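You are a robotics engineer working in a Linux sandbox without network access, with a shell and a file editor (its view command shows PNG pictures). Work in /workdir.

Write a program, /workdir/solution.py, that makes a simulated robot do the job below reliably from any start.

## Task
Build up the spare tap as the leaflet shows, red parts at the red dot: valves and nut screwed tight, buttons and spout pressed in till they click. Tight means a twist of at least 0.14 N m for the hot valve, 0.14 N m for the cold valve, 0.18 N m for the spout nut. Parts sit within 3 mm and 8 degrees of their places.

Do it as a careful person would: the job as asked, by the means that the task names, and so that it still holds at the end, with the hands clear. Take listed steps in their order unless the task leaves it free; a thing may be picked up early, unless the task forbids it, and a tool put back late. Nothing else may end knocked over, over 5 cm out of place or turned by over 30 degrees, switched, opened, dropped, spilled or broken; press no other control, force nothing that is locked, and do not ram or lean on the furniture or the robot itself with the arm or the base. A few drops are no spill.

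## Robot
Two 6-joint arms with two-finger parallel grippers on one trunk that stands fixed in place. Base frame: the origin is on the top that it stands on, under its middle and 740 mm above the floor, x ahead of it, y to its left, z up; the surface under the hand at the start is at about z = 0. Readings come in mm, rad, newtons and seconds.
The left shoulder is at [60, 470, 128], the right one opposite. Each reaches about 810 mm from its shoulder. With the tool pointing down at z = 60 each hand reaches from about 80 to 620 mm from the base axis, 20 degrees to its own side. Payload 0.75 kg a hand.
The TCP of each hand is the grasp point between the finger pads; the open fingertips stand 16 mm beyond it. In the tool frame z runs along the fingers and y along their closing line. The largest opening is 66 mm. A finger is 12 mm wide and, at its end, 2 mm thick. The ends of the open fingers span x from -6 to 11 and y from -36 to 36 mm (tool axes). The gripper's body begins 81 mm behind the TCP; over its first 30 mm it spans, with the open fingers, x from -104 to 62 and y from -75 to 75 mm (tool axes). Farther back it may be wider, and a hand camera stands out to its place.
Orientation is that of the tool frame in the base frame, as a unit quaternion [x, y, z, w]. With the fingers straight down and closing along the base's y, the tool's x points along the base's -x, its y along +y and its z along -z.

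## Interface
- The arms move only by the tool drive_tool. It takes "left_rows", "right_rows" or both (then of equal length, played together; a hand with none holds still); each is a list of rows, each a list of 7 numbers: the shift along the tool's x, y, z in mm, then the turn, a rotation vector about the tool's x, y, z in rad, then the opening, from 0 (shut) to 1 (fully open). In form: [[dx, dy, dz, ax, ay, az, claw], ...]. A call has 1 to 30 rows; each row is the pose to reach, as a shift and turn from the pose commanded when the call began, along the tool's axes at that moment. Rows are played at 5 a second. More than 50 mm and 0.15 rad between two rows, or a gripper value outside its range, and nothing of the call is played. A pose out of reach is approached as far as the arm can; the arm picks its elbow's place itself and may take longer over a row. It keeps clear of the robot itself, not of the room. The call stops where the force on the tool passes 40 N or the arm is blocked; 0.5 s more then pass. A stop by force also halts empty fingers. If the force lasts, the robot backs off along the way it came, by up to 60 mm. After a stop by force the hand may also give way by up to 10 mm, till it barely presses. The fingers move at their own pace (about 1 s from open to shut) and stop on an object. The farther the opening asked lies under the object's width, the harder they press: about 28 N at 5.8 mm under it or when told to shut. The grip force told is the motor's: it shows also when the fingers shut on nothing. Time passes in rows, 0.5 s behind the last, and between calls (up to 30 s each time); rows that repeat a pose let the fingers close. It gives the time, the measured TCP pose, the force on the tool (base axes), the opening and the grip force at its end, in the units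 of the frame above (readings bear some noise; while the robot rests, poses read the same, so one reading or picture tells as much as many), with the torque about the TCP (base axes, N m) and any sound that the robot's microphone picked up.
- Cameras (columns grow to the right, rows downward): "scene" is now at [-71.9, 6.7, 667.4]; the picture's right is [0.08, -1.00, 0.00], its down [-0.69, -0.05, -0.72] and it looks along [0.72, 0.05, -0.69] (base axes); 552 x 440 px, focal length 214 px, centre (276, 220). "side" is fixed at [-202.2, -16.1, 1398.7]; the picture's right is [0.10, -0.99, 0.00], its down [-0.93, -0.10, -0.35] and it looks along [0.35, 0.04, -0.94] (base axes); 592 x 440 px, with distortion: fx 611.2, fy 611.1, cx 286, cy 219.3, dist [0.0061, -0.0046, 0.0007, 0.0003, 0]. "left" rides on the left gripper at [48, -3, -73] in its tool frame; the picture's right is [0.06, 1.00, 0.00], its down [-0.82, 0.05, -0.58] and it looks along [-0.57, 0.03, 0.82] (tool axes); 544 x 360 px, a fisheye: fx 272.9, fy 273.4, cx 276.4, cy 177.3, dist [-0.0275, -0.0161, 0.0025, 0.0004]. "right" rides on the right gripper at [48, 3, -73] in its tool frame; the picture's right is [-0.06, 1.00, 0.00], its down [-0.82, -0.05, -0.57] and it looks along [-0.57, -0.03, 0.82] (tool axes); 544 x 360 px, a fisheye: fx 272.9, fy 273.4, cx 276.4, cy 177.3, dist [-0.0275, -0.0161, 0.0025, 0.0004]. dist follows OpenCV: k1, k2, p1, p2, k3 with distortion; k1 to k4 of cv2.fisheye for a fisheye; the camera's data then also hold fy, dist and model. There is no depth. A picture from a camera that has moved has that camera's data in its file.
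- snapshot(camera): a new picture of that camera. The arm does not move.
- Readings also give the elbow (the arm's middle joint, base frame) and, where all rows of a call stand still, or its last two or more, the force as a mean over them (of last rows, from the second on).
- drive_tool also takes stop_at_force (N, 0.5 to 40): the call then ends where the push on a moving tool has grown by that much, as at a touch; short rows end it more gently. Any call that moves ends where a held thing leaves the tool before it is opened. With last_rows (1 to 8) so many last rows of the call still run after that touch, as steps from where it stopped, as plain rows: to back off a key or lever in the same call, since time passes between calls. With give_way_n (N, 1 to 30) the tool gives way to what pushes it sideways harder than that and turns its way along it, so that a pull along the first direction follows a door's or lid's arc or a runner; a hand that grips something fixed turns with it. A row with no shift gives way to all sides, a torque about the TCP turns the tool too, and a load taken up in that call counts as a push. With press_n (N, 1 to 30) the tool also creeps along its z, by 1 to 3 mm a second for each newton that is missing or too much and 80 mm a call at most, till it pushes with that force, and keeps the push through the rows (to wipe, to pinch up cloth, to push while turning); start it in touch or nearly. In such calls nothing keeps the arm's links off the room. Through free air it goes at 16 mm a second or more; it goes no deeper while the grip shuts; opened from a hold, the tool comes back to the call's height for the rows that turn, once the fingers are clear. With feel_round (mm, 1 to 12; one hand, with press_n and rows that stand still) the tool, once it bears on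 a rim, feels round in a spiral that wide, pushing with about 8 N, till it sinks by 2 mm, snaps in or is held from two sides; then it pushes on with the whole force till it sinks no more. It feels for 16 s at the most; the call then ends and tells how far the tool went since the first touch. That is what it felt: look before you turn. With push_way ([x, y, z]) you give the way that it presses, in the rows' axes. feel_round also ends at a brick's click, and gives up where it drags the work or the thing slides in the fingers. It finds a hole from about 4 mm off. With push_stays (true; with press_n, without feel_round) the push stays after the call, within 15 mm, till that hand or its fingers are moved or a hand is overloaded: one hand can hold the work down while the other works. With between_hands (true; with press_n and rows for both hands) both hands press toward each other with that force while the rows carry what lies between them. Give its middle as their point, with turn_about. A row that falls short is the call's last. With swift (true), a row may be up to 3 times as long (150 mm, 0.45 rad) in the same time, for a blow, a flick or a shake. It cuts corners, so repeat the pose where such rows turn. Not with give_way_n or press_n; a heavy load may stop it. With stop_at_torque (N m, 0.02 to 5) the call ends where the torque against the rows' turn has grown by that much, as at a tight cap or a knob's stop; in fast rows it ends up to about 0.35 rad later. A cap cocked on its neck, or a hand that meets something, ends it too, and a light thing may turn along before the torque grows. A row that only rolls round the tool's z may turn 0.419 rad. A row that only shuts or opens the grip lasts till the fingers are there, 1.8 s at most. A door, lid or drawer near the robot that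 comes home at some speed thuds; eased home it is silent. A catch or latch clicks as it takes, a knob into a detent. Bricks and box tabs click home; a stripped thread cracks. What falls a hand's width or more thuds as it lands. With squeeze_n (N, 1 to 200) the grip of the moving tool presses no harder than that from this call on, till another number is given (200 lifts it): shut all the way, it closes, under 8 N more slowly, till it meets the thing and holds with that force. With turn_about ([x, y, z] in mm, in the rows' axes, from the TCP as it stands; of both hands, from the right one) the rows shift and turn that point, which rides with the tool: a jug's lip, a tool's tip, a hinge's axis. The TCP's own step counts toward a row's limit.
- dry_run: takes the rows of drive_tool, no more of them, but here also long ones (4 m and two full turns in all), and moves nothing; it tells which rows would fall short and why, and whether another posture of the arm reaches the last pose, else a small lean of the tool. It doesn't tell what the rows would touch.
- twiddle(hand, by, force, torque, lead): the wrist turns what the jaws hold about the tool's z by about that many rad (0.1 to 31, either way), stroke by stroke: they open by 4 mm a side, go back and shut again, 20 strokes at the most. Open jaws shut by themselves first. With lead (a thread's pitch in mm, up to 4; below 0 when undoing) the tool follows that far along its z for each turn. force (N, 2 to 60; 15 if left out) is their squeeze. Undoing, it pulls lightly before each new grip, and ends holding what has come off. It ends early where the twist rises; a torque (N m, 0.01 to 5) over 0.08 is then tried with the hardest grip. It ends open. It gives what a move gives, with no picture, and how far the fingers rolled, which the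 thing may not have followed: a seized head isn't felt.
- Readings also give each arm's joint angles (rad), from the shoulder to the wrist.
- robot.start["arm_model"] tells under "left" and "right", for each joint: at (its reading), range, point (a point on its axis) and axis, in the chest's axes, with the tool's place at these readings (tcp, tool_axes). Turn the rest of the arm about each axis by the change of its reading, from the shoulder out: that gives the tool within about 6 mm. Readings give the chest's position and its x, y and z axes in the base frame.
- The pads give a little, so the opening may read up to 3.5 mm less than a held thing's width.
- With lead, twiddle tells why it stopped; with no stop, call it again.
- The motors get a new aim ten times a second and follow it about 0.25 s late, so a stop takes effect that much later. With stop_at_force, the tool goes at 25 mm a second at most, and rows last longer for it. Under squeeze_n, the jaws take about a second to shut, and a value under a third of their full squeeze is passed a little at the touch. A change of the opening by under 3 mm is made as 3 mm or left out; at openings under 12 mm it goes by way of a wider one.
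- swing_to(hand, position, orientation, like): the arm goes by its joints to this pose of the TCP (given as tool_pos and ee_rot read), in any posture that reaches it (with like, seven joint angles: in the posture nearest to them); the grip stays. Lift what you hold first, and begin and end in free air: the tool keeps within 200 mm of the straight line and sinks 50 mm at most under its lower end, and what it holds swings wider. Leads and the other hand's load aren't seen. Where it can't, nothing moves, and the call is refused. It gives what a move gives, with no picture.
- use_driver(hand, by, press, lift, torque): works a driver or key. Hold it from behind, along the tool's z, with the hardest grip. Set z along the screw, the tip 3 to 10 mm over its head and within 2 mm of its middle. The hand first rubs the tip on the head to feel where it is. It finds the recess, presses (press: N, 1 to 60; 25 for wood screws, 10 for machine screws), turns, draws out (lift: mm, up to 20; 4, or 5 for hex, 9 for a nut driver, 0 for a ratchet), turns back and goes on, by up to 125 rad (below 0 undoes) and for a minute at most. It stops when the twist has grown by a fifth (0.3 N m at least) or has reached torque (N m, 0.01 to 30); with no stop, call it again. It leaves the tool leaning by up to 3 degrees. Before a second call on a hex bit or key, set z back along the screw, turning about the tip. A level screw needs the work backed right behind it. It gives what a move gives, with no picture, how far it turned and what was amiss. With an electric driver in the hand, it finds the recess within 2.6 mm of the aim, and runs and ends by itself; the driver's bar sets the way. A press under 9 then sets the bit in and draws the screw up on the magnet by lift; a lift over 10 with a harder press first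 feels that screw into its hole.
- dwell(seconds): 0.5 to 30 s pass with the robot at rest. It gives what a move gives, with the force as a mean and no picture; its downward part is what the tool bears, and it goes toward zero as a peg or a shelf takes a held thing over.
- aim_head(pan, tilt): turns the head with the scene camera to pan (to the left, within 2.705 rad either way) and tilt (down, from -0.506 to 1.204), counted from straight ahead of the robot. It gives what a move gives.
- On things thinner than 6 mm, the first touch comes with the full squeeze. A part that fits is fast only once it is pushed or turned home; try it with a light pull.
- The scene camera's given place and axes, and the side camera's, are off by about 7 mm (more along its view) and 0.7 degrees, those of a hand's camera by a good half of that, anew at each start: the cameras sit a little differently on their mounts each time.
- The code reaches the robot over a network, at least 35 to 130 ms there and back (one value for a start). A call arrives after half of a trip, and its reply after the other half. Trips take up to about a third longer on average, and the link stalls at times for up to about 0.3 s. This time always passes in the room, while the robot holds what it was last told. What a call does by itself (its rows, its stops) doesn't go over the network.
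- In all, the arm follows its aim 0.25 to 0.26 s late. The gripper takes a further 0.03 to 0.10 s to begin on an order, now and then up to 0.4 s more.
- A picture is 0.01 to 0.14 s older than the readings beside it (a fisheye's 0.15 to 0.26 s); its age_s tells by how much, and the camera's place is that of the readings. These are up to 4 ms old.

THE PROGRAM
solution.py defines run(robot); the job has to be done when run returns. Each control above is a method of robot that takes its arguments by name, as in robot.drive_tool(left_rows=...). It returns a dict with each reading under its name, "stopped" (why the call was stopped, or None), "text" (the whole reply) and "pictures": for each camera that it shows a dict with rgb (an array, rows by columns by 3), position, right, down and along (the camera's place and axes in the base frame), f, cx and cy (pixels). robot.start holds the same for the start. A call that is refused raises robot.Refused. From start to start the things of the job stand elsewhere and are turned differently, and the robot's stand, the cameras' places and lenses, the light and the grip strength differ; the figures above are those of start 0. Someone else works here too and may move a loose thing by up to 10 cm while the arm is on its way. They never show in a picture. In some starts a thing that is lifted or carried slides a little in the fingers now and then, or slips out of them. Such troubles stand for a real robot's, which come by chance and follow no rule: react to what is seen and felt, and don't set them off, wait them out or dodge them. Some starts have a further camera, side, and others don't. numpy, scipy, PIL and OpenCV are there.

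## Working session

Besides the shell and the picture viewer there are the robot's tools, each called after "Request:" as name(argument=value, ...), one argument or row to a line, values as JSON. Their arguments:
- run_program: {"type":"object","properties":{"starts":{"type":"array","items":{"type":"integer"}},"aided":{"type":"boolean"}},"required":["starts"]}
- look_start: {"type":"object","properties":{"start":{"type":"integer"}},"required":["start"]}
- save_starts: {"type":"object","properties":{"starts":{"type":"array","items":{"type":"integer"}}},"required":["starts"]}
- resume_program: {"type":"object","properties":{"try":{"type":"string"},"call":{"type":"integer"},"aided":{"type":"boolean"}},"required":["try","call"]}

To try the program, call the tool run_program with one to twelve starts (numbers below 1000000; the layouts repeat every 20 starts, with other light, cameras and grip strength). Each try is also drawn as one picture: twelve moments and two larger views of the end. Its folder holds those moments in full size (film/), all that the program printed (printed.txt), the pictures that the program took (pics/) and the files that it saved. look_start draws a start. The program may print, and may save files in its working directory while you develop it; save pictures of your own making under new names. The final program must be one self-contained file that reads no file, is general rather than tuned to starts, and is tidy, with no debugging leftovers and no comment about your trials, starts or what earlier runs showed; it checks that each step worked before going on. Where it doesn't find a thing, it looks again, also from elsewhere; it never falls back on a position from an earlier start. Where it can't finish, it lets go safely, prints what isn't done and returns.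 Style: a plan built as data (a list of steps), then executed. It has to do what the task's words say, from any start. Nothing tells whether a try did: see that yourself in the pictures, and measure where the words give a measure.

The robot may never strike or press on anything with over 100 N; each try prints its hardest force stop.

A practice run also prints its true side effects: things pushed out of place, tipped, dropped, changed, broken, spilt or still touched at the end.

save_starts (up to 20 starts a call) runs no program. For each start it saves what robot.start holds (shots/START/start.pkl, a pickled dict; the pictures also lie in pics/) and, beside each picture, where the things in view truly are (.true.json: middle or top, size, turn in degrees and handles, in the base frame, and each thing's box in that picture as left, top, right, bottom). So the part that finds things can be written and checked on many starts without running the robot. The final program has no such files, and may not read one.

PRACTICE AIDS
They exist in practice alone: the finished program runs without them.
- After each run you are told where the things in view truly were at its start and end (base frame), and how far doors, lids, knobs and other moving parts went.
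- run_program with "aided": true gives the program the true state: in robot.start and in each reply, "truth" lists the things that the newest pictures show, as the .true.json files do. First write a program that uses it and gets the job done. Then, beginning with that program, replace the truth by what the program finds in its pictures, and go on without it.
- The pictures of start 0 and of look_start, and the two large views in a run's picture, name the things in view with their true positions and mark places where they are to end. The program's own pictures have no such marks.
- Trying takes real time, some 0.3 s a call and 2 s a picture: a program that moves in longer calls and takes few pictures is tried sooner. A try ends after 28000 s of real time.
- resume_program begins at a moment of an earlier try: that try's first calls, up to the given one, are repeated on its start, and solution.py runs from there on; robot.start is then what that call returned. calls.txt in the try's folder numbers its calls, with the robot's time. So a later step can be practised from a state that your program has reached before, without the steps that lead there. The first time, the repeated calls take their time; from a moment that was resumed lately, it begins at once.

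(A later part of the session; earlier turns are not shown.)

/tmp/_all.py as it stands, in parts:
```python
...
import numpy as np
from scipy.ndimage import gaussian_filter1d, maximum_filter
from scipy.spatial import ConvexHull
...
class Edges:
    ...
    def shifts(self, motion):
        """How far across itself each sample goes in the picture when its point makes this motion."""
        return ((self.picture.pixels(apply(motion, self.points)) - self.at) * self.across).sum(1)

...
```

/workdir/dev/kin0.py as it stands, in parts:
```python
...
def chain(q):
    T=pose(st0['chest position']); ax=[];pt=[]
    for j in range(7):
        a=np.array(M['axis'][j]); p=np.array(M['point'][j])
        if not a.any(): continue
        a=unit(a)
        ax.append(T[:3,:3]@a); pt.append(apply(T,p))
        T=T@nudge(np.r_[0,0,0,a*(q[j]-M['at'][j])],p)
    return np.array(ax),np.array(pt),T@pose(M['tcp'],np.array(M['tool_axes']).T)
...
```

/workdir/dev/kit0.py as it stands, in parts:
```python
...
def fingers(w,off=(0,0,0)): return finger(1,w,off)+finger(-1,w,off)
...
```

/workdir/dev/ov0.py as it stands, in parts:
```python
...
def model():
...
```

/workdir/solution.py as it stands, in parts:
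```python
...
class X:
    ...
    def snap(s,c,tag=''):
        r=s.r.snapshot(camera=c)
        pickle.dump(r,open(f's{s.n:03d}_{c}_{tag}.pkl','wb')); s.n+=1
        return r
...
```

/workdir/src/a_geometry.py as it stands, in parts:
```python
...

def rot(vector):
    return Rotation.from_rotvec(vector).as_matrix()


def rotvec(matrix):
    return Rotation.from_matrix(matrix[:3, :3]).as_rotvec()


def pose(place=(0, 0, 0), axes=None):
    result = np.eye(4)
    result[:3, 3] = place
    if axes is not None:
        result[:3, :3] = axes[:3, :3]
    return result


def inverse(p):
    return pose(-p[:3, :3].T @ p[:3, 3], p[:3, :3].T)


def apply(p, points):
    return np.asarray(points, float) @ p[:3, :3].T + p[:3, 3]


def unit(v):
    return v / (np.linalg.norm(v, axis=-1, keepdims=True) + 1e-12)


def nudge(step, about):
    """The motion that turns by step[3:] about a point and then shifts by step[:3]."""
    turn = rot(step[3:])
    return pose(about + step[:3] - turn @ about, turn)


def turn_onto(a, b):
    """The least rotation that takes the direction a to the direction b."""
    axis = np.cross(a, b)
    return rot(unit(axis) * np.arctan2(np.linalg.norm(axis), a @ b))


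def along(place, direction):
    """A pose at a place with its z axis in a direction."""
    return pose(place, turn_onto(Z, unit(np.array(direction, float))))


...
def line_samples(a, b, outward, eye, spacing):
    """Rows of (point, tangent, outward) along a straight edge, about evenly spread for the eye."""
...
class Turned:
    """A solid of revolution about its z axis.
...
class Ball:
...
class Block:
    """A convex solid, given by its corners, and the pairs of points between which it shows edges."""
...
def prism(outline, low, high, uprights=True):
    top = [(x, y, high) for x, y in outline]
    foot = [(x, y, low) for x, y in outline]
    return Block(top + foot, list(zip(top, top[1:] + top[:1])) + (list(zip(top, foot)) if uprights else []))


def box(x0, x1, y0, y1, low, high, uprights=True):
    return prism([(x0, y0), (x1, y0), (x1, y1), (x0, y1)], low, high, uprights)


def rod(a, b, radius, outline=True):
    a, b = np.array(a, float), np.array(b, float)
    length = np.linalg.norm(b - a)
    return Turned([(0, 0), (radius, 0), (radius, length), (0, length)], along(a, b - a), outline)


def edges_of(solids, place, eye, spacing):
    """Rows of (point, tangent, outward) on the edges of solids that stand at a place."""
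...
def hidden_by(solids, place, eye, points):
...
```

View /workdir/v/a.png

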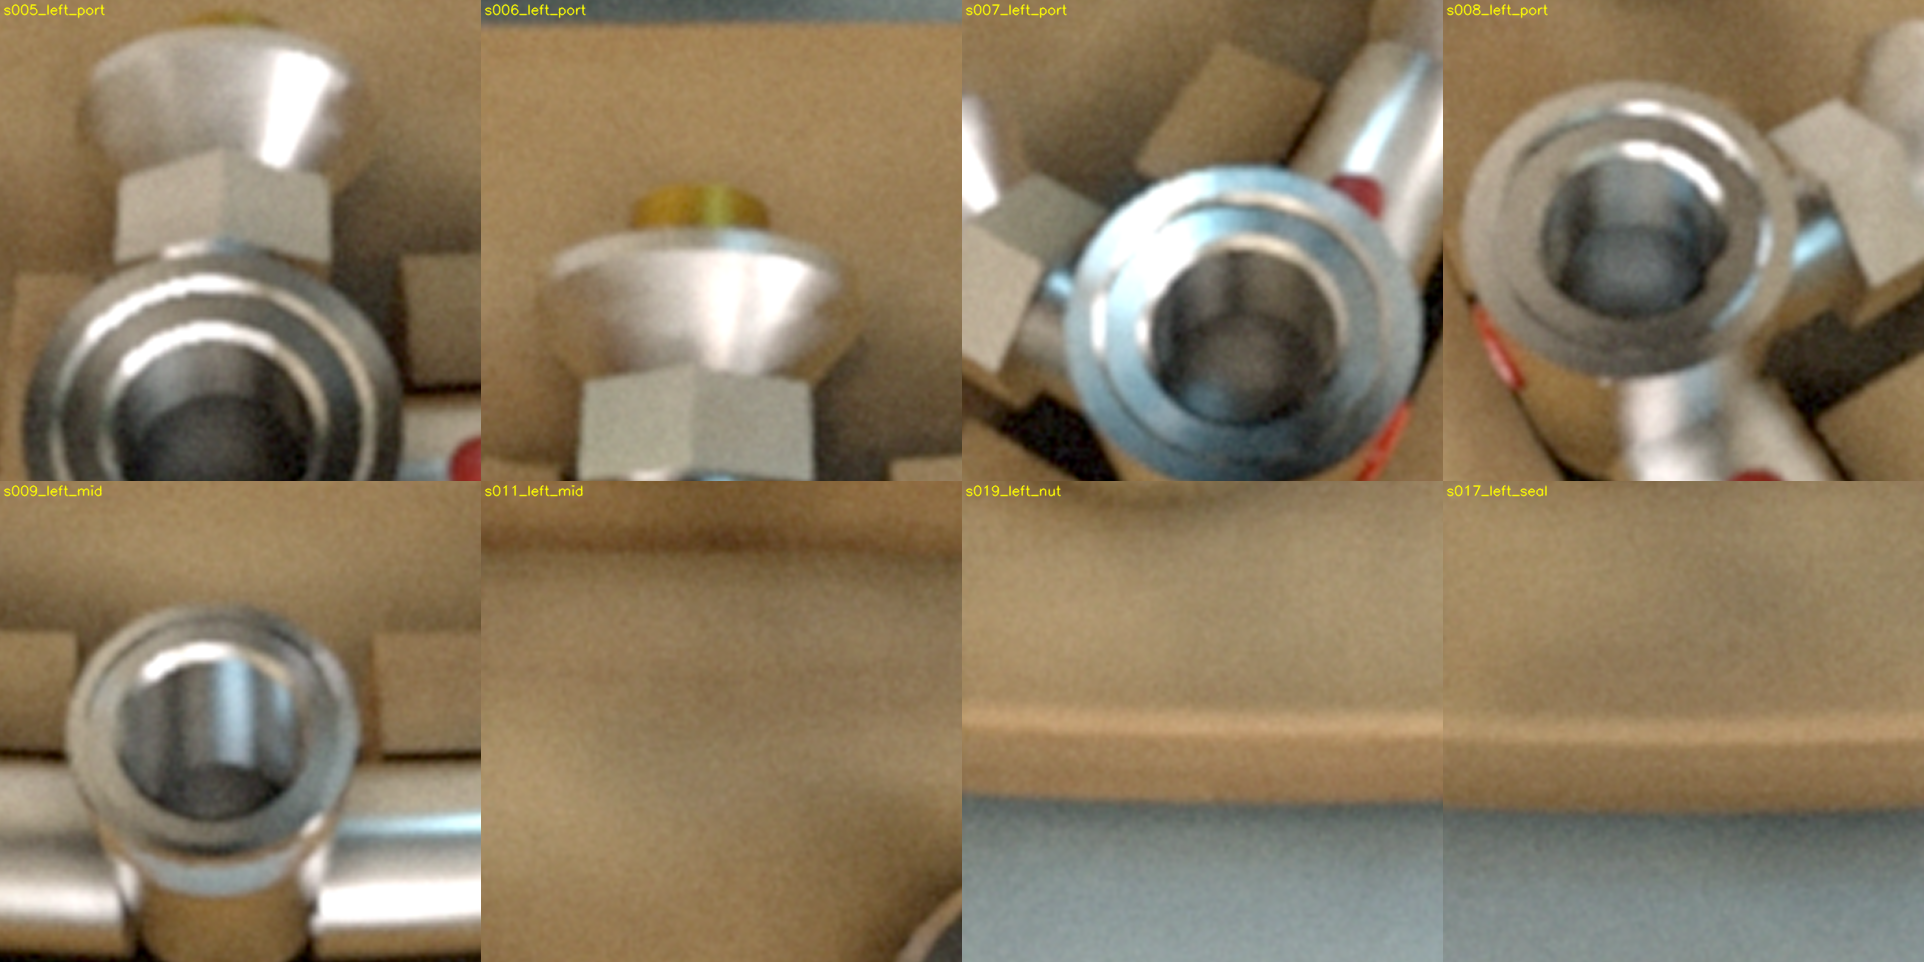

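```bash
cd /workdir; python3 - <<'E'
s=open('src/a_geometry.py').read()
s=s.replace('''def rot(vector):
    return Rotation.from_rotvec(vector).as_matrix()
''','''def rot(vector):
    return cv2.Rodrigues(np.array(vector, float))[0]
''')
s=s.replace('''def turn_onto(a, b):''','''def step_to(start, end):
    """The shift and the turn that lead from one pose to another."""
    return np.r_[end[:3, 3] - start[:3, 3], rotvec(end[:3, :3] @ start[:3, :3].T)]


def stepped(start, step):
    return nudge(step, start[:3, 3]) @ start


def turn_onto(a, b):''')
open('src/a_geometry.py','w').write(s)
E
cat > src/b_picture.py <<'E'


# ---------------------------------------------------------------------------
# Pictures, and the fitting of edges to them
# ---------------------------------------------------------------------------

COLOUR_AXES = np.array([[1 / 3, 1 / 3, 1 / 3], [1.0, -1.0, 0.0], [0.35, 0.35, -0.7]], np.float32)
STEP = 0.5  # px between the samples across an edge
SCATTER = np.random.default_rng(0).standard_normal((120000, 6))


class Picture:
    """A picture of a hand's fisheye camera. eye is the camera's pose; it starts as the robot tells it."""

    def __init__(self, shot):
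        self.rgb = np.asarray(shot["rgb"])
        self.focal = np.array([shot["f"], shot["fy"]])
        self.centre = np.array([shot["cx"], shot["cy"]])
        self.bending = [*shot["dist"][::-1], 1]
        axes = np.array([shot["right"], shot["down"], shot["along"]], float).T
        self.eye = pose(shot["position"], Rotation.from_matrix(axes).as_matrix())
        self.smooth = cv2.GaussianBlur(self.rgb.astype(np.float32), (0, 0), 0.6)
        self.tone = np.log(self.smooth + 0.2 * np.median(self.smooth) + 5) @ COLOUR_AXES.T
        self.maps = {}

    def pixels(self, points):
        seen = (points - self.eye[:3, 3]) @ self.eye[:3, :3]
        off = np.hypot(seen[..., :1], seen[..., 1:2]) + 1e-9
        angle = np.arctan2(off, seen[..., 2:])
        bent = angle * np.polyval(self.bending, np.minimum(angle, 1.3) ** 2)
        return seen[..., :2] * (bent / off) * self.focal + self.centre

    def rays(self, pixels):
        flat = (np.asarray(pixels, float) - self.centre) / self.focal
        angle = off = np.linalg.norm(flat, axis=-1, keepdims=True) + 1e-9
        for _ in range(8):
            angle = off / np.polyval(self.bending, np.minimum(angle, 1.3) ** 2)
        return np.concatenate([flat * np.sin(angle) / off, np.cos(angle)], -1) @ self.eye[:3, :3].T

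    def inside(self, pixels, margin=3):
        u, v = pixels[..., 0], pixels[..., 1]
        height, width = self.rgb.shape[:2]
        return ((u >= margin) & (u < width - 1 - margin) & (v >= margin) & (v < height - 1 - margin)
                & (np.hypot(u - self.centre[0], v - self.centre[1]) < 0.93 * self.focal[0]))

    def edge_maps(self, blur):
        """For each of eight directions across an edge, how strong such an edge is near each pixel."""
        if blur not in self.maps:
            gx, gy = (cv2.Sobel(self.tone, cv2.CV_32F, *d, scale=1 / 8) for d in ((1, 0), (0, 1)))
            slope = [np.linalg.norm(float(np.cos(a)) * gx + float(np.sin(a)) * gy, axis=-1)
                     for a in np.arange(8) * np.pi / 8]
            maps = []
            for k in range(8):
                own = np.maximum(slope[k] - 1.3 * slope[k - 4] - 0.006, 0)
                near = cv2.GaussianBlur(own / (own + 0.04), (0, 0), blur)
                maps.append(near - cv2.GaussianBlur(near, (0, 0), 4 * blur))
            self.maps[blur] = np.array(maps) * (1 + blur)
        return self.maps[blur]

    def sample(self, pixels, image=None):
        pixels = np.asarray(pixels, np.float32)
        return cv2.remap(self.tone if image is None else image, pixels[..., 0], pixels[..., 1],
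                         cv2.INTER_LINEAR, borderMode=cv2.BORDER_REPLICATE)


def in_sight(picture, points, scenery):
    """Which points are in the picture and not hidden by the scenery's pairs of solids and place."""
    seen = picture.inside(picture.pixels(points))
    for solids, place in scenery:
        seen[seen] = ~hidden_by(solids, place, picture.eye[:3, 3], points[seen])
    return seen


def visible_edges(picture, solids, place, scenery, spacing=0.012):
    rows = edges_of(solids, place, picture.eye[:3, 3], spacing)
    return rows[in_sight(picture, rows[:, 0] + 0.25 * rows[:, 2], [(solids, place), *scenery])]


def pixel_rates(picture, points, about):
    """How far each point goes in the picture for each of the six parts of a small motion about a place."""
    ways = [np.broadcast_to(axis, points.shape) for axis in (X, Y, Z)]
    ways += [np.cross(axis, points - about) for axis in (X, Y, Z)]
    return (picture.pixels(points + 1e-4 * np.array(ways)) - picture.pixels(points)).transpose(1, 2, 0) / 1e-4


class Edges:
    """Edge samples in a picture: how strong an edge the picture has at each offset across them."""

    def __init__(self, picture, rows, reach, image=None):
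        self.picture, self.points = picture, rows[:, 0]
        self.at = picture.pixels(self.points)
        lengthwise = unit(picture.pixels(self.points + 0.05 * rows[:, 1]) - self.at)
        self.across = lengthwise[:, ::-1] * [1, -1]
        self.offsets = np.arange(-reach, reach + STEP / 2, STEP)
        spots = self.at[:, None] + np.r_[-reach - STEP, self.offsets, reach + STEP][:, None] * self.across[:, None]
        tone = sum(picture.sample(spots + k * lengthwise[:, None], image) for k in (-1.2, 0, 1.2)) / 3
        slope = np.linalg.norm(tone[:, 2:] - tone[:, :-2], axis=-1) / (2 * STEP)
        strength = slope / (slope + 0.06)
        peak = np.maximum(strength - gaussian_filter1d(strength, 2.5 / STEP, axis=1, mode="nearest"), 0)
        self.strength = peak / (peak + 0.12)

    def rates(self, about):
        return (pixel_rates(self.picture, self.points, about) * self.across[..., None]).sum(1)

    def match(self, shifts):
        """The strength of the edge that each sample meets after its shift."""
        weight = np.exp(-0.5 * ((self.offsets - shifts[:, None]) / 0.7) ** 2)
        return (self.strength * weight).sum(1) / (0.7 / STEP * np.sqrt(2 * np.pi))

    def pull(self, shifts, width):
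        """Where the edges near these shifts lie, and how much each of them counts."""
        weight = self.strength ** 2 * np.exp(-0.5 * ((self.offsets - shifts[:, None]) / width) ** 2)
        mass = weight.sum(1)
        return (weight @ self.offsets + 1e-9 * shifts) / (mass + 1e-9), mass / (mass + 0.25)


def settle(edges, rates, prior, expected, widths):
    """The small motion that lays the samples on the picture's edges, and its information matrix.

    prior is the information matrix of the expected motion; widths is the narrowing reach of the pull.
    """
    step = np.zeros(len(prior))
    for width in widths:
        for _ in range(4):
            aims, weight = edges.pull(rates @ step, width)
            weighted = rates.T * weight / (2.0 * width) ** 2
            known = weighted @ rates + prior
            step = np.linalg.solve(known, weighted @ aims + prior @ expected)
    return step, known


def sweep(picture, rows, about, steps, blur):
    """How well the edge samples lie on the picture's edges after each of many motions."""
    points = rows[:, 0]
    way = picture.pixels(points + 0.05 * rows[:, 1]) - picture.pixels(points)
    kind = np.round(np.arctan2(-way[:, 0], way[:, 1]) / np.pi * 8).astype(int) % 8
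    maps = picture.edge_maps(blur)
    scores = []
    for part in np.array_split(steps, 1 + len(steps) * len(points) // 100000):
        turns = Rotation.from_rotvec(part[:, 3:]).as_matrix()
        pixels = picture.pixels((points - about) @ turns.transpose(0, 2, 1) + about + part[:, None, :3])
        u, v = np.clip(np.round(pixels).astype(int), 0, np.array(maps.shape[:0:-1]) - 1).transpose(2, 0, 1)
        scores.append((maps[kind, v, u] * picture.inside(pixels)).mean(1))
    return np.concatenate(scores)


def search(picture, rows, about, doubt):
    """The motion, out of those with the covariance doubt, that lays the samples best on the edges."""
    root = np.linalg.cholesky(doubt)
    blurred = np.sqrt(((pixel_rates(picture, rows[:, 0], about) @ root) ** 2).sum((1, 2)).mean())
    best, reach = np.zeros((1, 6)), 1.3
    while blurred * reach > 1.5:
        blur = 3 if blurred * reach > 12 else 2 if blurred * reach > 5 else 1
        count = int(np.clip(25 * (blurred * reach) ** 2, 800, len(SCATTER)))
        tried = np.resize(best, (count, 6)) + reach * SCATTER[:count]
        scores = sweep(picture, rows[::1 + len(rows) // 200], about, tried @ root.T, blur)
        scores *= np.exp(-0.008 * (tried ** 2).sum(1))
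        best, reach = tried[np.argsort(-scores)[:count // 150]], 0.35 * reach
    return root @ best[0]
E
cat > src/c_kit.py <<'E'


# ---------------------------------------------------------------------------
# The shapes of the kit. A part's origin is the middle of its foot; the
# board's is the middle of its top, and the body's lies under its middle port.
# ---------------------------------------------------------------------------

RIM = "rim"
PORT_Y = 75.0
SPOUT_RADIUS, SPOUT_BEND, SPOUT_STEM = 8.0, 56.5, 125.0


def disc(middle, facing, radius):
    return Turned([(0, -0.5), (radius, -0.5), (radius, 0, RIM), (0, 0)], along(middle, facing))


def board_shape():
    solids = [box(-140, 140, -339.5, 339.5, -24, -1.1, uprights=False), box(-26.3, -9.5, -106.9, 106.9, 0, 15.6)]
    for side in (1, -1):
        solids += [box(-9.5, 46, 94.6 * side, 106.9 * side, 0, 15.6), box(24.5, 43.7, 22.3 * side, 49.8 * side, 0, 26.1)]
    return solids


def body_shape():
    solids = [Turned([(0, 0), (15, 0), (14.7, 63), (14.7, 64, RIM), (10, 64), (9, 61, RIM), (9, 40), (0, 40)]),
              rod([0, -PORT_Y, 20], [0, PORT_Y, 20], 13.9)]
    for side in (1, -1):
        port = side * PORT_Y * Y
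        solids += [
            Turned([(0, 0), (19.1, 0), (19.1, 58.1, RIM), (15, 57.8, RIM), (15, 56), (11, 56), (10.3, 54.9, RIM),
                    (10.3, 30), (0, 30)], pose(port)),
            Turned([(0, 15), (11, 15), (11, 32), (17, 32), (17, 46), (13, 46), (23.5, 62), (23.5, 66), (10, 66),
                    (10, 72), (0, 72)], along(port + 20 * Z, X), outline=False),
            disc(port + [-18.4, 0, 39.8], -X, 5.8), disc([0, 43 * side, 33.9], Z, 4.1)]
    return solids


def valve_shape():
    corners = np.arange(6) * np.pi / 3
    return [Turned([(0, 0), (10, 0), (10, 10.2), (14.1, 10.2), (14.1, 11.7, RIM), (10.4, 11.7), (10.3, 27),
                    (10.4, 37.6, RIM), (8.5, 39.5), (3.7, 39.5), (3.7, 63), (3, 63), (3, 69), (0, 69)]),
            prism(list(zip(13.85 * np.cos(corners), 13.85 * np.sin(corners))), 11.7, 27)]


def head_shape():
    solids = [Turned([(4, 0), (11, 0), (11, 16.4), (11.6, 17.4, RIM), (4.35, 18.3, RIM)], outline=False)]
    for way in (X, Y, -X, -Y):
        solids += [rod(10 * way + 13.1 * Z, 20.8 * way + 13.1 * Z, 3.2), Ball(24.3 * way + 13.1 * Z, 4.45)]
    return solids


def spout_shape():
    """The neck bends toward -x."""
    bend = [[SPOUT_BEND * (np.cos(a) - 1), 0, SPOUT_STEM + SPOUT_BEND * np.sin(a)] for a in np.linspace(0, np.pi, 19)]
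    line = [[0, 0, 0], *bend]
    outlet = Turned([(0, 0), (10.5, 0, RIM), (10.5, 20, RIM), (0, 20)], pose([-2 * SPOUT_BEND, 0, SPOUT_STEM - 20]))
    return [rod(a, b, SPOUT_RADIUS) for a, b in zip(line, line[1:])] + [outlet]


SHAPES = {
    "board": board_shape(),
    "body": body_shape(),
    "jumper": [Turned([(0, 0), (9.05, 0), (9.05, 1, RIM), (9.3, 5.7, RIM), (3.9, 5.7), (3.9, 33.8, RIM), (3, 35.2, RIM),
                       (0, 35.2)])],
    "washer": [Turned([(10.7, 0), (14.5, 0, RIM), (14.7, 2.3, RIM), (10.7, 2.3, RIM)])],
    "valve": valve_shape(),
    "seal": [Turned([(8.5, 0.5), (11, 0), (12.5, 1.8, RIM), (11, 3.6), (9, 3.6), (8.3, 2, RIM)], outline=False)],
    "nut": [Turned([(15, 0), (17.6, 0), (17.9, 15.6, RIM), (16.3, 18.2, RIM), (10.6, 18.4, RIM), (8.7, 16, RIM)])],
    "shroud": [Turned([(17, 0), (19.05, 0), (19.05, 30.9, RIM), (15.9, 34.5, RIM), (4.6, 34.3, RIM)])],
    "head": head_shape(),
    "button": [Turned([(0, 0), (8.7, 0), (8.7, 0.4, RIM), (8.95, 9.9, RIM), (7.5, 11.5), (0, 11.5)])],
    "spout": spout_shape(),
}

# A finger's outline as the hand's camera sees it; y counts from the finger's tip.
FINGER_LINES = np.array([
    [(8.9, 0.08, 15.7), (-0.6, 0.08, 15.5)], [(-2.05, 0.45, 11.15), (-20.95, 5.63, -41.7)],
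    [(10.1, 1.55, 13.6), (16.95, 16.2, -20.65)], [(12.85, 5.8, -45.6), (19.35, 6.65, -52.55)],
    [(16.85, 7.6, -56.3), (6.2, 7.2, -56.5)], [(8.15, 4.2, -26.9), (9.95, 6.45, -40.15)]])
FINGER_BLOCKS = [
    [(10.5, -0.6, 16.7), (-2, -0.6, 16.7), (10.5, 1.5, 16.7), (-2, 1.5, 16.7), (22, 4, -39), (22, 26, -39),
     (-31, 7, -67), (-31, 36, -67), (20, 7, -67)],
    [(x, y, z) for x, z in ((19, -36), (27, -41), (30, -49), (27, -57), (20, -62), (20, -90), (8, -90), (8, -36))
     for y in (4, 36)]]


def finger_shape(opening):
    return [Block((np.array(corners) + Y * opening / 2) * [1, side, 1]) for corners in FINGER_BLOCKS for side in (1, -1)]


def finger_edges(opening):
    lines = [(line + Y * opening / 2) * [1, side, 1] for line in FINGER_LINES for side in (1, -1)]
    return np.vstack([line_samples(a, b, np.zeros(3), np.array([48, 0, -73]), 0.015) for a, b in lines]).reshape(-1, 3, 3)
E
cat > src/d_arm.py <<'E'


# ---------------------------------------------------------------------------
# The arms
# ---------------------------------------------------------------------------

DOWN = np.diag([-1.0, 1.0, -1.0])
FULL_OPENING = 66.0
JOINTS = [0, 1, 3, 4, 5, 6]
FRICTION_LAG = np.array([0.0045, 0.012, 0.010, 0.004, 0.005, 0.004])  # rad that a sliding joint trails its aim


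def spread(shift, turn):
    """A covariance of small motions, from their usual shift (mm) and turn (degrees)."""
    return np.diag(np.r_[np.broadcast_to(shift, 3), np.radians(np.broadcast_to(turn, 3))] ** 2)


class Linkage:
    """An arm's kinematics in the base frame."""

    def __init__(self, model, chest):
        self.rest = np.array(model["at"])[JOINTS]
        self.limits = np.array(model["range"])[JOINTS]
        self.axes = unit(np.array(model["axis"])[JOINTS])
        self.points = np.array(model["point"])[JOINTS] + chest
        tool_axes = Rotation.from_matrix(np.array(model["tool_axes"]).T).as_matrix()
        self.tool = pose(np.array(model["tcp"]) + chest, tool_axes)

    def forward(self, joints):
        """The tool's pose, and its step for each joint's turn."""
        link, axes, points = np.eye(4), [], []
        for axis, point, angle in zip(self.axes, self.points, joints - self.rest):
            axes.append(link[:3, :3] @ axis)
            points.append(apply(link, point))
            link = link @ nudge(np.r_[0, 0, 0, axis * angle], point)
        tool = link @ self.tool
        return tool, np.hstack([np.cross(axes, tool[:3, 3] - np.array(points)), axes]).T

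    def solve(self, goal, joints):
        """The joint angles near the given ones that put the tool at a pose; None if there are none."""
        for _ in range(30):
            tool, rates = self.forward(joints)
            miss = step_to(tool, goal)
            if abs(miss[:3]).max() < 0.01 and abs(miss[3:]).max() < 1e-4:
                return joints
            change = np.linalg.lstsq(rates, miss, rcond=None)[0]
            joints = joints + change / max(1, abs(change).max() / 0.3)
        return None

    def allows(self, joints, margin=0.05):
        return joints is not None and ((joints > self.limits[:, 0] + margin) & (joints < self.limits[:, 1] - margin)).all()


class Calibration:
    """A Kalman filter for where the hands truly are in the board's frame.

    Its state is a correction to the base's pose and, for each arm, the offsets of its joints,
    the sag of three of them, and a remainder that holds only near the present posture.
    """

    REMAINDER = spread([1.0, 1.0, 0.6], 0.12)

    def __init__(self, base, doubt):
        self.base = base
        self.state = np.zeros(36)
        self.doubt = np.zeros((36, 36))
        self.doubt[:6, :6] = doubt
        for first in (6, 21):
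            self.doubt[first:first + 9, first:first + 9] = np.diag(np.radians([1.3] * 6 + [0.4] * 3) ** 2)
            self.doubt[first + 9:first + 15, first + 9:first + 15] = self.REMAINDER

    def stand(self, state=None):
        """The base's pose in the board's frame."""
        return nudge((self.state if state is None else state)[:6], np.zeros(3)) @ self.base

    def bend(self, arm, joints, state):
        own = state[arm.slots]
        load = arm.linkage.forward(joints)[1][2] / 400
        return own[:6] + np.r_[0, own[6] * load[1], own[7] * load[2], 0, own[8] * load[4], 0]

    def tool(self, arm, joints, state=None):
        state = self.state if state is None else state
        bent = arm.linkage.forward(joints + self.bend(arm, joints, state))[0]
        return self.stand(state) @ stepped(bent, state[arm.slots][9:])

    def joints_for(self, arm, goal, joints):
        goal = stepped(inverse(self.stand()) @ goal, -self.state[arm.slots][9:])
        bent = arm.linkage.solve(goal, joints + self.bend(arm, joints, self.state))
        return None if bent is None else bent - self.bend(arm, bent, self.state)

    def camera_rates(self, arm):
        """The camera's step for a change in each part of the state."""
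        eye = self.tool(arm, arm.joints) @ arm.mount
        rates = np.zeros((6, len(self.state)))
        for slot in [*range(6), *arm.slots]:
            state = self.state + 1e-4 * (np.arange(len(self.state)) == slot)
            rates[:, slot] = step_to(eye, self.tool(arm, arm.joints, state) @ arm.mount) / 1e-4
        return rates

    def travel(self, arm, distance):
        keep, slots = np.exp(-distance / 200), arm.slots[9:]
        self.state[slots] *= keep
        self.doubt[slots] *= keep
        self.doubt[:, slots] *= keep
        self.doubt[np.ix_(slots, slots)] += (1 - keep ** 2) * self.REMAINDER + spread(0.1, 0.04)

    def unsettle(self, shift, turn):
        """Allows for the board's having slid by about this much."""
        self.doubt[:6, :6] += spread([shift, shift, 0], [0, 0, turn])

    def learn(self, rates, step, remaining):
        """Takes in a picture, which moved the camera by step and left it with the covariance remaining."""
        before = rates @ self.doubt @ rates.T
        gain = self.doubt @ rates.T @ np.linalg.inv(before)
        self.state = self.state + gain @ step
        self.doubt = self.doubt - gain @ (before - remaining) @ gain.T


class Arm:
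    """An arm's readings and moves. Its poses are the true ones, in the board's frame."""

    def __init__(self, robot, side, calibration):
        self.robot, self.side, self.calibration = robot, side, calibration
        self.slots = np.arange(15) + (6 if side == "left" else 21)
        self.linkage = Linkage(robot.start["arm_model"][side], np.array(robot.start["chest position"]))
        self.lag = np.zeros(6)
        self.joints = None
        self.read(robot.start)
        self.opening = self.width
        self.mount = self.find_mount(Picture(robot.start["pictures"][side]))

    def find_mount(self, picture):
        """The camera's pose on the hand, from where it sees the open fingers."""
        told = picture.eye = inverse(self.linkage.forward(self.joints)[0]) @ picture.eye
        doubt, rows = spread(4.5, 0.3), finger_edges(self.width)
        tips = rows[rows[:, 0, 2] > -25]
        picture.eye = stepped(told, -search(picture, tips, told[:3, 3], spread(4.5, 0.01)))
        plain = 0.5 * picture.smooth @ COLOUR_AXES.T / np.float32(np.percentile(picture.smooth, 70))
        for widths in ((4, 2.5), (2.5, 1.5), (1, 0.8)):
            edges = Edges(picture, rows[picture.inside(picture.pixels(rows[:, 0]))], 10, plain)
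            step, _ = settle(edges, -edges.rates(picture.eye[:3, 3]), np.linalg.inv(doubt), step_to(picture.eye, told), widths)
            picture.eye = stepped(picture.eye, step)
        return picture.eye

    def read(self, reply):
        told = pose(reply[f"{self.side}_tool_pos"], Rotation.from_quat(reply[f"{self.side}_ee_rot"]).as_matrix())
        rough = np.array(reply[f"{self.side}_joint angles"])[JOINTS]
        joints = self.linkage.solve(told, rough)
        joints = rough if joints is None else joints
        if self.joints is not None:
            self.calibration.travel(self, abs(joints - self.joints) @ [400, 300, 300, 150, 150, 60])
        self.joints = joints
        self.width = reply[f"{self.side}_grip_width"]
        self.force = np.array(reply[f"{self.side}_ft_force"])
        self.torque = np.array(reply[f"{self.side}_ft_torque"])
        return reply

    def tool(self):
        return self.calibration.tool(self, self.joints)

    def path(self, goals, pace=35, joints=None):
        """Joint angles along straight lines through the goals, pace mm apart; None if the arm can't follow."""
        joints = self.joints if joints is None else joints
        start, found = self.calibration.tool(self, joints), []
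        for goal in goals:
            step = step_to(start, goal)
            count = int(np.ceil(max(np.linalg.norm(step[:3]) / pace, np.linalg.norm(step[3:]) / 0.135, 1)))
            for share in np.arange(1, count + 1) / count:
                joints = self.calibration.joints_for(self, stepped(start, share * step), joints)
                if not self.linkage.allows(joints, 0.01):
                    return None
                found.append(joints)
            start = goal
        return found

    def play(self, aims, **options):
        """Sends the joints' aims as rows."""
        back = inverse(self.linkage.forward(self.joints + self.lag)[0])
        moves = [back @ self.linkage.forward(aim)[0] for aim in aims]
        rows = [[*move[:3, 3].tolist(), *rotvec(move).tolist(), self.opening / FULL_OPENING] for move in moves]
        reply = self.read(self.robot.drive_tool(**{f"{self.side}_rows": rows}, **options))
        self.lag = np.zeros(6) if reply["stopped"] else aims[-1] - self.joints
        return reply
E
```

```text
(no output)
```

```bash
cd /workdir; python3 - <<'E'
s=open('src/d_arm.py').read()
s=s.replace('''        self.lag = np.zeros(6)
        self.joints = None
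        self.read(robot.start)
''','''        self.joints = None
        self.read(robot.start)
        self.aim, self.sag = self.joints, np.zeros(6)
''')
s=s[:s.index('    def play(')]+'''    def play(self, aims, **options):
        """Sends the joints' aims as rows."""
        back = inverse(self.linkage.forward(self.aim)[0])
        moves = [back @ self.linkage.forward(aim)[0] for aim in aims]
        rows = [[*move[:3, 3].tolist(), *rotvec(move).tolist(), self.opening / FULL_OPENING] for move in moves]
        reply = self.read(self.robot.drive_tool(**{f"{self.side}_rows": rows}, **options))
        self.aim = self.joints + self.sag if reply["stopped"] else aims[-1]
        return reply

    def aims_for(self, path, lead=1.0):
        """Aims that run ahead of a path by what the joints' friction holds back."""
        aims, last = [], self.joints
        slack = np.clip(self.aim - self.joints - self.sag, -FRICTION_LAG, FRICTION_LAG)
        for joints in path:
            wish = np.clip((joints - last) / 0.0015, -1, 1)
            slack = slack + abs(wish) * (np.sign(wish) * np.maximum(lead * FRICTION_LAG, np.sign(wish) * slack) - slack)
            aims.append(joints + self.sag + slack)
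            last = joints
        return aims

    def move(self, *goals, pace=35, rest=1, lead=0.8, **options):
        """Goes through the goals in free air."""
        path = self.path(goals, pace)
        if path is None:
            raise Setback(f"the {self.side} arm can't reach that far")
        aims = self.aims_for(path, lead)
        aims += aims[-1:] * rest
        for first in range(0, len(aims), 30):
            reply = self.play(aims[first:first + 30], **options)
            if reply["stopped"]:
                return reply
        lag = self.aim - self.joints
        self.sag = np.clip(self.sag, lag - FRICTION_LAG, lag + FRICTION_LAG)
        return reply

    def jaws(self, opening, **options):
        self.opening = float(np.clip(opening, 0, FULL_OPENING))
        return self.play([self.aim] * 3, **options)
'''
s=s.replace('''def spread(shift''','''class Setback(Exception):
    """A step didn't go as it should."""


def spread(shift''')
open('src/d_arm.py','w').write(s)
E
cat > src/e_bench.py <<'E'


# ---------------------------------------------------------------------------
# The bench: where the things are, kept up to date from the hands' pictures
# ---------------------------------------------------------------------------

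STANDING = spread([0.25, 0.25, 0.05], [0.05, 0.05, 0.1])
IN_HAND = spread([0.5, 0.2, 0.3], [0.7, 1.2, 0.5])


class Thing:
    """A thing's place is in the board's frame or, while an arm holds it, in that tool's frame."""

    def __init__(self, kind, place, doubt, colour=None):
        self.kind, self.colour, self.solids = kind, colour, SHAPES[kind]
        self.place, self.doubt = place, doubt
        self.holder = None
        self.match = self.samples = 0

    def where(self):
        return self.place if self.holder is None else self.holder.tool() @ self.place

    def put(self, place):
        self.place = place if self.holder is None else inverse(self.holder.tool()) @ place


class Bench:
    def __init__(self, robot):
        self.robot = robot
        self.calibration = Calibration(np.eye(4), spread([1, 1, 2], [0.2, 0.2, 0.2]))
        self.arms = {side: Arm(robot, side, self.calibration) for side in ("left", "right")}
        self.board = Thing("board", np.eye(4), spread(0.01, 0.001))
        self.body = Thing("body", pose([10, 0, 0]), spread([0.5, 0.5, 0.05], [0.05, 0.05, 0.3]))
        self.things = [self.board, self.body]

    def snapshot(self, arm):
        picture = Picture(self.robot.snapshot(camera=arm.side)["pictures"][arm.side])
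        picture.eye = arm.tool() @ arm.mount
        return picture

    def scenery(self, arm, picture, but=None):
        tool = picture.eye @ inverse(arm.mount)
        return [(finger_shape(arm.width), tool)] + [
            (thing.solids, tool @ thing.place if thing.holder is arm else thing.where())
            for thing in self.things if thing is not but]

    def outlines(self, arm, picture, things):
        scenery = self.scenery(arm, picture)
        found = {}
        for thing in things:
            own = 1 + self.things.index(thing)
            rows = visible_edges(picture, *scenery[own], scenery[:own] + scenery[own + 1:])
            if len(rows) >= 6:
                found[thing] = rows
        return found

    def look(self, arm, picture=None):
        """Takes a picture and fits the camera and all things in view to it. Tells how well they match."""
        picture = picture or self.snapshot(arm)
        expected = picture.eye = arm.tool() @ arm.mount
        camera_rates = self.calibration.camera_rates(arm)
        camera_doubt = camera_rates @ self.calibration.doubt @ camera_rates.T
        things = [thing for thing in self.things if thing.holder in (None, arm)]
        for thing in things:
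            thing.doubt = thing.doubt + (IN_HAND if thing.holder else STANDING if thing is not self.board else 0)
            thing.match = thing.samples = 0

        firm = [thing for thing in things if not thing.holder and np.trace(thing.doubt[:3, :3]) < 5]
        rows = np.concatenate([np.zeros((0, 3, 3)), *self.outlines(arm, picture, firm).values()])
        if len(rows) >= 30:
            eye = expected[:3, 3]
            picture.eye = inverse(nudge(search(picture, rows, eye, camera_doubt), eye)) @ expected

        def place_of(thing):
            return picture.eye @ inverse(arm.mount) @ thing.place if thing.holder else thing.place

        def shift(thing, step):
            moved = stepped(place_of(thing), step)
            thing.place = arm.mount @ inverse(picture.eye) @ moved if thing.holder else moved
            gone[thing] = gone[thing] + step

        gone = {thing: np.zeros(6) for thing in things}
        for thing, rows in self.outlines(arm, picture, [t for t in things if t not in firm]).items():
            shift(thing, search(picture, rows, place_of(thing)[:3, 3], thing.doubt))
        for widths in ((3, 2, 1.3), (1.3, 0.9)):
            outlines = self.outlines(arm, picture, things)
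            if not outlines:
                return 0
            edges = Edges(picture, np.concatenate(list(outlines.values())), 7)
            owner = np.repeat(np.arange(len(outlines)), [len(rows) for rows in outlines.values()])
            standing = np.array([thing.holder is None for thing in outlines])[owner]
            rates = np.hstack([-edges.rates(picture.eye[:3, 3]) * standing[:, None], np.zeros((len(owner), 6 * len(outlines)))])
            for i, thing in enumerate(outlines):
                own = pixel_rates(picture, edges.points[owner == i], place_of(thing)[:3, 3])
                rates[owner == i, 6 * i + 6:6 * i + 12] = (own * edges.across[owner == i, :, None]).sum(1)
            prior = block_diag(*[np.linalg.inv(doubt) for doubt in [camera_doubt] + [t.doubt for t in outlines]])
            back = np.concatenate([step_to(picture.eye, expected)] + [-gone[thing] for thing in outlines])
            step, known = settle(edges, rates, prior, back, widths)
            for i, thing in enumerate(outlines):
                shift(thing, step[6 * i + 6:6 * i + 12])
            picture.eye = stepped(picture.eye, step[:6])

        match, remaining = edges.match(rates @ step), np.linalg.inv(known)
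        for i, thing in enumerate(outlines):
            thing.doubt = remaining[6 * i + 6:6 * i + 12, 6 * i + 6:6 * i + 12]
            thing.match, thing.samples = match[owner == i].mean(), (owner == i).sum()
        self.calibration.learn(camera_rates, step_to(expected, picture.eye), remaining[:6, :6])
        return match[standing].mean() if standing.any() else 0
E
sed -i 's/^from scipy.ndimage import gaussian_filter1d, maximum_filter/from scipy.linalg import block_diag\nfrom scipy.ndimage import gaussian_filter1d, maximum_filter/' src/a_geometry.py
cat > dev/devfoot.py <<'E'


# ======================= development only =======================
import pickle, os, time, copy
np.set_printoptions(precision=2, suppress=True, linewidth=200)
class Rec:
    """robot proxy that logs all calls"""
    def __init__(s, robot, start=None):
        s._r = robot; s.start = start or robot.start; s.Refused = robot.Refused; s.calls = 0; s.log = []; s.truth = robot.start.get('truth'); s.t = 0; s.shot=None
    def __getattr__(s, name):
        f = getattr(s._r, name)
        def call(**kw):
            r = f(**kw); s.calls += 1
            s.log.append((name, kw, {k: v for k, v in r.items() if k not in ('pictures',)}))
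            if 'truth' in r: s.truth = r['truth']
            if 't' in r: s.t = r['t']
            if name == 'snapshot': s.shot = r['pictures'][kw['camera']]
            extra = [l for l in r.get('text', '').split('\n') if name != 'snapshot' and l and not l.startswith(('t:', 'left', 'right', 'chest', 'head pan'))]
            if extra or r.get('stopped'): print(f'   [{s.calls} {name}] stopped={r.get("stopped")} | ' + ' | '.join(extra), [k for k in r if not k.startswith(('left','right','chest','head','t','stopped','pictures'))])
            return r
        return call
def state_of(b):
    return dict(things=[(t.kind, t.colour, t.place.copy(), t.doubt.copy(), t.holder and t.holder.side, float(t.match), int(t.samples)) for t in b.things],
                arms={k: dict(joints=a.joints.copy(), width=a.width, mount=a.mount.copy(), tool=a.tool(), aim=a.aim.copy(), sag=a.sag.copy(), opening=a.opening) for k, a in b.arms.items()},
                cal=(b.calibration.base.copy(), b.calibration.state.copy(), b.calibration.doubt.copy()))
_look = Bench.look
NL = [0]
def look(self, arm, picture=None, **kw):
    picture = picture or self.snapshot(arm)
    before = state_of(self); e0 = arm.tool(); t0 = time.process_time()
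    m = _look(self, arm, picture, **kw)
    d = step_to(e0, arm.tool())
    shot = dict(self.robot.shot); ok, shot['rgb'] = cv2.imencode('.png', picture.rgb)
    pickle.dump(dict(shot=shot, side=arm.side, before=before, after=state_of(self), eye=picture.eye, match=m, truth=self.robot.truth, call=self.robot.calls), open(f'L{NL[0]:03d}.pkl', 'wb'))
    held = [f'| {t.kind} in hand {t.place[:3,3]} tilt {np.degrees(t.place[:2,2])} m{t.match:.2f}/{t.samples}' for t in self.things if t.holder is arm]
    print(f'  look {NL[0]} {arm.side} call {self.robot.calls} match {m:.2f} corr {d[:3]} {np.degrees(d[3:])} tcp {arm.tool()[:3,3]} cpu {time.process_time()-t0:.1f}', *held)
    NL[0] += 1
    return m
Bench.look = look
KINDS = {'valve jumper': 'jumper', 'fibre washer': 'washer', 'valve shroud': 'shroud', 'cross head': 'head', 'spout seal': 'seal', 'hot valve': 'valve', 'index button': 'button', 'cold valve': 'valve', 'spout nut': 'nut'}
def cheat_survey(b):
    body = [t for t in b.robot.truth if t['name'] == 'mixer body'][0]
    b.calibration.base = pose([37 - body['centre'][0], -body['centre'][1], -24])
    D = spread([0.5, 0.5, 0.05], [0.05, 0.05, 1]); b.P = {}
    for s, side, col in ((1, 'left', 'red'), (-1, 'right', 'blue')):
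        for k, x, y, z in [('jumper', -90, 160, 0), ('washer', -90, 100, 10), ('shroud', 55, 165, 0), ('head', 25, 260, 0), ('valve', -15, 175, 1), ('button', -60, 245, 0)]:
            b.P[k, side] = Thing(k, pose([x, s * y, z], rot(Z * np.radians(-20 * s)) if k == 'head' else None), D, col if k in ('valve', 'button') else None)
    b.P['seal'] = Thing('seal', pose([-90, 35, 10]), D); b.P['nut'] = Thing('nut', pose([-90, -35, 0]), D)
    b.P['spout'] = Thing('spout', pose([112, -240, 1], rot([-0.05,0,0])@rot(-Z * np.pi / 2)), spread([1, 1, 1], [2, 2, 4]))
    b.things += list(b.P.values())
def down(p, yaw=0): return pose(p, rot(Z * np.radians(yaw)) @ DOWN)
def show(a, tag='', goal=None):
    T = a.tool(); d = step_to(goal, T) if goal is not None else np.r_[T[:3, 3], rotvec(T[:3, :3] @ DOWN.T)]
    print(f'{tag} t{a.robot.t} {d[:3]} {np.degrees(d[3:])} F{a.force} T{a.torque} w{a.width} lag{1000*(a.aim-a.joints)}')
def checkpoint(b, name):
    st = state_of(b); st['calls'] = b.robot.calls; st['start'] = b.robot.start; st['NL'] = NL[0]
    st['P'] = {k: b.things.index(t) for k, t in getattr(b, 'P', {}).items() if t in b.things}
    pickle.dump(st, open(f'ck_{name}.pkl', 'wb')); print('checkpoint', name, 'after call', b.robot.calls)
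def set_state(b, st):
    b.things = []
    for kind, colour, place, doubt, holder, m, n in st['things']:
        t = Thing(kind, place.copy(), doubt.copy(), colour); t.holder = holder and b.arms[holder]; t.match, t.samples = m, n; b.things.append(t)
    b.board, b.body = b.things[:2]
    for k, a in b.arms.items():
        for f in ('joints', 'width', 'mount', 'aim', 'sag', 'opening'): setattr(a, f, copy.deepcopy(st['arms'][k][f]))
    b.calibration.base, b.calibration.state, b.calibration.doubt = (x.copy() for x in st['cal'])
def restore(robot, path):
    st = pickle.load(open(path, 'rb'))
    b = Bench(Rec(robot, st['start'])); set_state(b, st); b.robot.calls = st['calls']; NL[0] = st['NL']
    b.P = {k: b.things[i] for k, i in st['P'].items()}
    return b
def run(robot):
    try: experiment(robot)
    finally:
        if RECS: pickle.dump(RECS[-1].log, open('log.pkl', 'wb'))
RECS = []
_ri = Rec.__init__
def _ri2(s, *a): _ri(s, *a); RECS.append(s)
Rec.__init__ = _ri2
E
cat > dev/build.sh <<'E'
#!/bin/bash
# usage: dev/build.sh dev/exp.py  -> solution.py with the development footer
cd /workdir
cat src/[a-y]_*.py dev/devfoot.py $1 > solution.py
python3 -m py_compile solution.py
E
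chmod +x dev/build.sh
cat > dev/x1.py <<'E'
def experiment(robot):
    b = Bench(Rec(robot)); cheat_survey(b)
    L, R = b.arms['left'], b.arms['right']
    for a in (L, R): b.look(a)
    for a, s in ((L, 1), (R, -1)):
        for p, yaw in [((-20, 170 * s, 170), 0), ((-80, 240 * s, 130), 30 * s), ((-90, 160 * s, 100), -30 * s)]:
            g = down(p, yaw); a.move(g); show(a, 'move', g); b.look(a)
    checkpoint(b, 'a')
    rng = np.random.default_rng(0)
    for a, s in ((L, 1), (R, -1)):
        for k in range(6):
            g = down(np.array([-90, 160 * s, 100]) + rng.normal(0, 2 if k % 2 else 10, 3))
            print('goal', g[:3, 3])
            for i in range(5):
                a.move(g, rest=0); show(a, '  fine', g)
            if k % 2: b.look(a)
    a = L
    a.jaws(0)
    a.move(down([-110, 220, 100]), down([-110, 220, 35])); b.look(a); show(a, 'above')
    a.move(down([-110, 220, 5]), pace=3, stop_at_force=5); show(a, 'touch'); b.look(a)
    for i in range(2): a.play([a.aim] * 3); show(a, 'still')
    for k in range(5):
        aim = a.linkage.solve(pose([0, 0, -3]) @ a.linkage.forward(a.aim)[0], a.aim); a.play([aim] * 4); show(a, 'push')
    b.look(a)
    for k in range(7):
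        aim = a.linkage.solve(pose([0, 0, 4]) @ a.linkage.forward(a.aim)[0], a.aim); a.play([aim] * 4); show(a, 'unpush')
    for f in (8, 20):
        a.play([a.aim] * 10, press_n=f); show(a, f'press {f}'); b.look(a)
        for i in range(2): a.play([a.aim] * 3); show(a, 'still')
    for k in range(4):
        aim = a.linkage.solve(pose([0, 0, 6]) @ a.linkage.forward(a.aim)[0], a.aim); a.play([aim] * 4); show(a, 'unpush')
    a.move(down([-110, 220, 100])); show(a, 'up'); b.look(a)
E
dev/build.sh dev/x1.py
cat > dev/lib.py <<'E'
import glob,pickle,sys,os,time
_src=''.join(open(f).read() for f in sorted(glob.glob('/workdir/src/[a-y]_*.py')))+open('/workdir/dev/devfoot.py').read()
open('/tmp/_all.py','w').write(_src)
exec(compile(_src,'/tmp/_all.py','exec'))
Bench.look=_look
class Fake:
    Refused=Exception
    def __init__(s,n=0): s.start=pickle.load(open(f'/workdir/shots/{n}/start.pkl','rb'))
_B=[]
def loadlook(f,when='after'):
    r=pickle.load(open(f,'rb')); shot=dict(r['shot']); shot['rgb']=cv2.imdecode(shot['rgb'],1); c=Picture(shot)
    if not _B: _B.append(Bench(Fake()))
    b=copy.copy(_B[0]); b.calibration=copy.copy(b.calibration); b.arms={k:copy.copy(a) for k,a in b.arms.items()}
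    for a in b.arms.values(): a.calibration=b.calibration
    set_state(b,r[when]); a=b.arms[r['side']]; c.eye=r['eye'] if when=='after' else a.tool()@a.mount; c.name=f.split('/')[-1][:-4]+' '+r['side']; c.rec=r
    return b,a,c
def loadsnap(f):
    r=pickle.load(open(f,'rb')); h=list(r['pictures'])[0]; c=Picture(r['pictures'][h]); c.truth=r.get('truth'); c.state=r.get('state'); c.hand=h; c.name=f.split('/')[-1][:-4]
    c.told=c.eye.copy()
    return c
def toolpose(st,h): return pose(st[h+'_tool_pos'],Rotation.from_quat(st[h+'_ee_rot']).as_matrix())
def draw(c,rowsets,S=2,crop=None,flip=True,label=None,gamma=0.8):
    rgb=(255*(c.rgb/255.)**gamma).astype(np.uint8)
    im=cv2.resize(rgb,None,fx=S,fy=S,interpolation=cv2.INTER_CUBIC)
    cols=[(0,255,0),(255,0,255),(0,255,255),(255,255,0)]
    for k,rows in enumerate(rowsets):
        P=rows[:,0] if rows.ndim==3 else rows
        for u in (c.pixels(P)+0.5)*S-0.5:
            if abs(u).max()<5000: cv2.circle(im,tuple(np.round(u*8).astype(int)),7 if S>2 else 4,cols[k%4],-1,cv2.LINE_AA,3)
    if crop: im=im[int(crop[1]*S):int(crop[3]*S),int(crop[0]*S):int(crop[2]*S)]
    im=np.ascontiguousarray(im[::-1,::-1] if flip else im)
    cv2.putText(im,label or getattr(c,'name',''),(3,14),0,0.45,(255,255,0),1,cv2.LINE_AA)
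    return im
def overlay(b,a,c,**kw):
    o=b.outlines(a,c,[t for t in b.things if t.holder in(None,a)]); e=[np.zeros((0,3,3))]
    return draw(c,[np.concatenate(e+[r for t,r in o.items() if not t.holder]),np.concatenate(e+[r for t,r in o.items() if t.holder])],**kw)
def sheet(ims,cols,out='/workdir/v/a.png'):
    h=max(i.shape[0] for i in ims); w=max(i.shape[1] for i in ims)
    W=np.zeros((h*((len(ims)+cols-1)//cols),w*cols,3),np.uint8)
    for k,i in enumerate(ims): W[k//cols*h:k//cols*h+i.shape[0],k%cols*w:k%cols*w+i.shape[1]]=i
    cv2.imwrite(out,W[...,::-1])
E
cat > dev/vl.py <<'E'
"""view looks: vl.py run idx... [-c cols] [-s scale] [--crop x0 y0 x1 y1] [-n no overlay]"""
import argparse
from lib import *
p=argparse.ArgumentParser(); p.add_argument('run'); p.add_argument('idx',nargs='*'); p.add_argument('-c',type=int,default=3); p.add_argument('-s',type=float,default=1.0)
p.add_argument('--crop',nargs=4,type=int); p.add_argument('-n',action='store_true'); p.add_argument('-b',action='store_true'); p.add_argument('-z',action='store_true'); A=p.parse_args()
d=glob.glob(f'/workdir/runs/{int(A.run):03d}_*')[0]; idx=[]
for s in A.idx: idx+=list(range(int(s.split('-')[0]),int(s.split('-')[-1])+1))
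if A.z: A.crop=A.crop or (180,20,370,210); A.s=A.s if A.s!=1 else 2
ims=[]
for i in idx:
    b,a,c=loadlook(f'{d}/L{i:03d}.pkl','before' if A.b else 'after')
    ims.append(draw(c,[],S=A.s,crop=A.crop) if A.n else overlay(b,a,c,S=A.s,crop=A.crop))
sheet(ims,A.c)
E
export OMP_NUM_THREADS=1 OPENBLAS_NUM_THREADS=1; cat > /tmp/t.py <<'E'
import sys; sys.path.insert(0,'dev')
from lib import *
import json
ims=[]
for n in (0,3,5,8,10,11):
    F=Fake(n); F.truth=json.load(open(f'shots/{n}/pics/000_scene.true.json')) if os.path.exists(f'shots/{n}/pics/000_scene.true.json') else None
    if isinstance(F.truth,dict): F.truth=F.truth['things']
    t0=time.time(); b=Bench(F); cheat_survey(b); print('init',time.time()-t0)
    for h in('left','right'):
        a=b.arms[h]; c=Picture(F.start['pictures'][h]); e0=a.tool(); t0=time.time(); m=b.look(a,c); d=step_to(e0,a.tool())
        print(n,h,a.mount[:3,3],'%.2f'%m,d[:3],np.degrees(d[3:]),'%.1fs'%(time.time()-t0)); c.name=f'{n}{h}'
        ims.append(overlay(b,a,c,S=0.9))
sheet(ims,4)
E
ls shots/0/pics; python3 /tmp/t.py
```

```text
000_left.json
000_left.png
000_left.true.json
000_right.json
000_right.png
000_right.true.json
000_scene.json
000_scene.png
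000_scene.true.json
000_side.json
000_side.png
000_side.true.json
init 0.6904087066650391
0 left [ 46.89  -0.96 -72.55] 0.44 [ 0.46 -5.71  0.17] [-0.02 -2.35 -2.95] 0.6s
0 right [ 52.76   4.14 -78.99] 0.45 [ 6.04 -1.85 -1.05] [-2.85 -2.08 -2.99] 0.6s
init 0.6913702487945557
3 left [ 48.33  -3.22 -73.3 ] 0.49 [ 2.19 -6.3  -0.86] [ 1.13 -3.65 -4.51] 0.6s
3 right [ 50.97   3.55 -74.13] 0.47 [-2.73 10.16  1.1 ] [ 2.51 -1.21 -0.53] 0.6s
init 0.6439409255981445
5 left [ 52.94   0.09 -80.67] 0.44 [-2.91  6.41  1.97] [-0.43  2.84 -1.51] 0.5s
5 right [ 51.69  -0.19 -78.03] 0.44 [ 0.68  3.19 -0.22] [-0.57 -2.06  1.42] 0.5s
init 0.6712441444396973
8 left [ 46.95  -4.21 -70.37] 0.47 [-3.2  -3.55  0.77] [-1.95  0.28 -4.78] 0.6s
8 right [ 48.47   2.33 -69.81] 0.44 [ 0.83 -5.84  1.19] [-0.7   0.94 -0.03] 0.6s
init 0.6542842388153076
10 left [ 50.25  -4.87 -71.51] 0.45 [ 5.39  3.23 -1.49] [ 3.58 -2.03 -1.78] 0.6s
10 right [ 49.48   5.36 -73.76] 0.45 [ 1.37  6.79 -1.22] [-0.3  -2.45 -1.66] 0.7s
init 0.6397924423217773
11 left [ 48.68  -2.32 -78.46] 0.46 [-3.54 -3.24  0.07] [-2.48  1.25 -0.11] 0.6s
11 right [ 44.47   2.55 -62.63] 0.42 [ 0.99 -3.79  0.63] [-0.16  0.98  1.61] 0.7s
```

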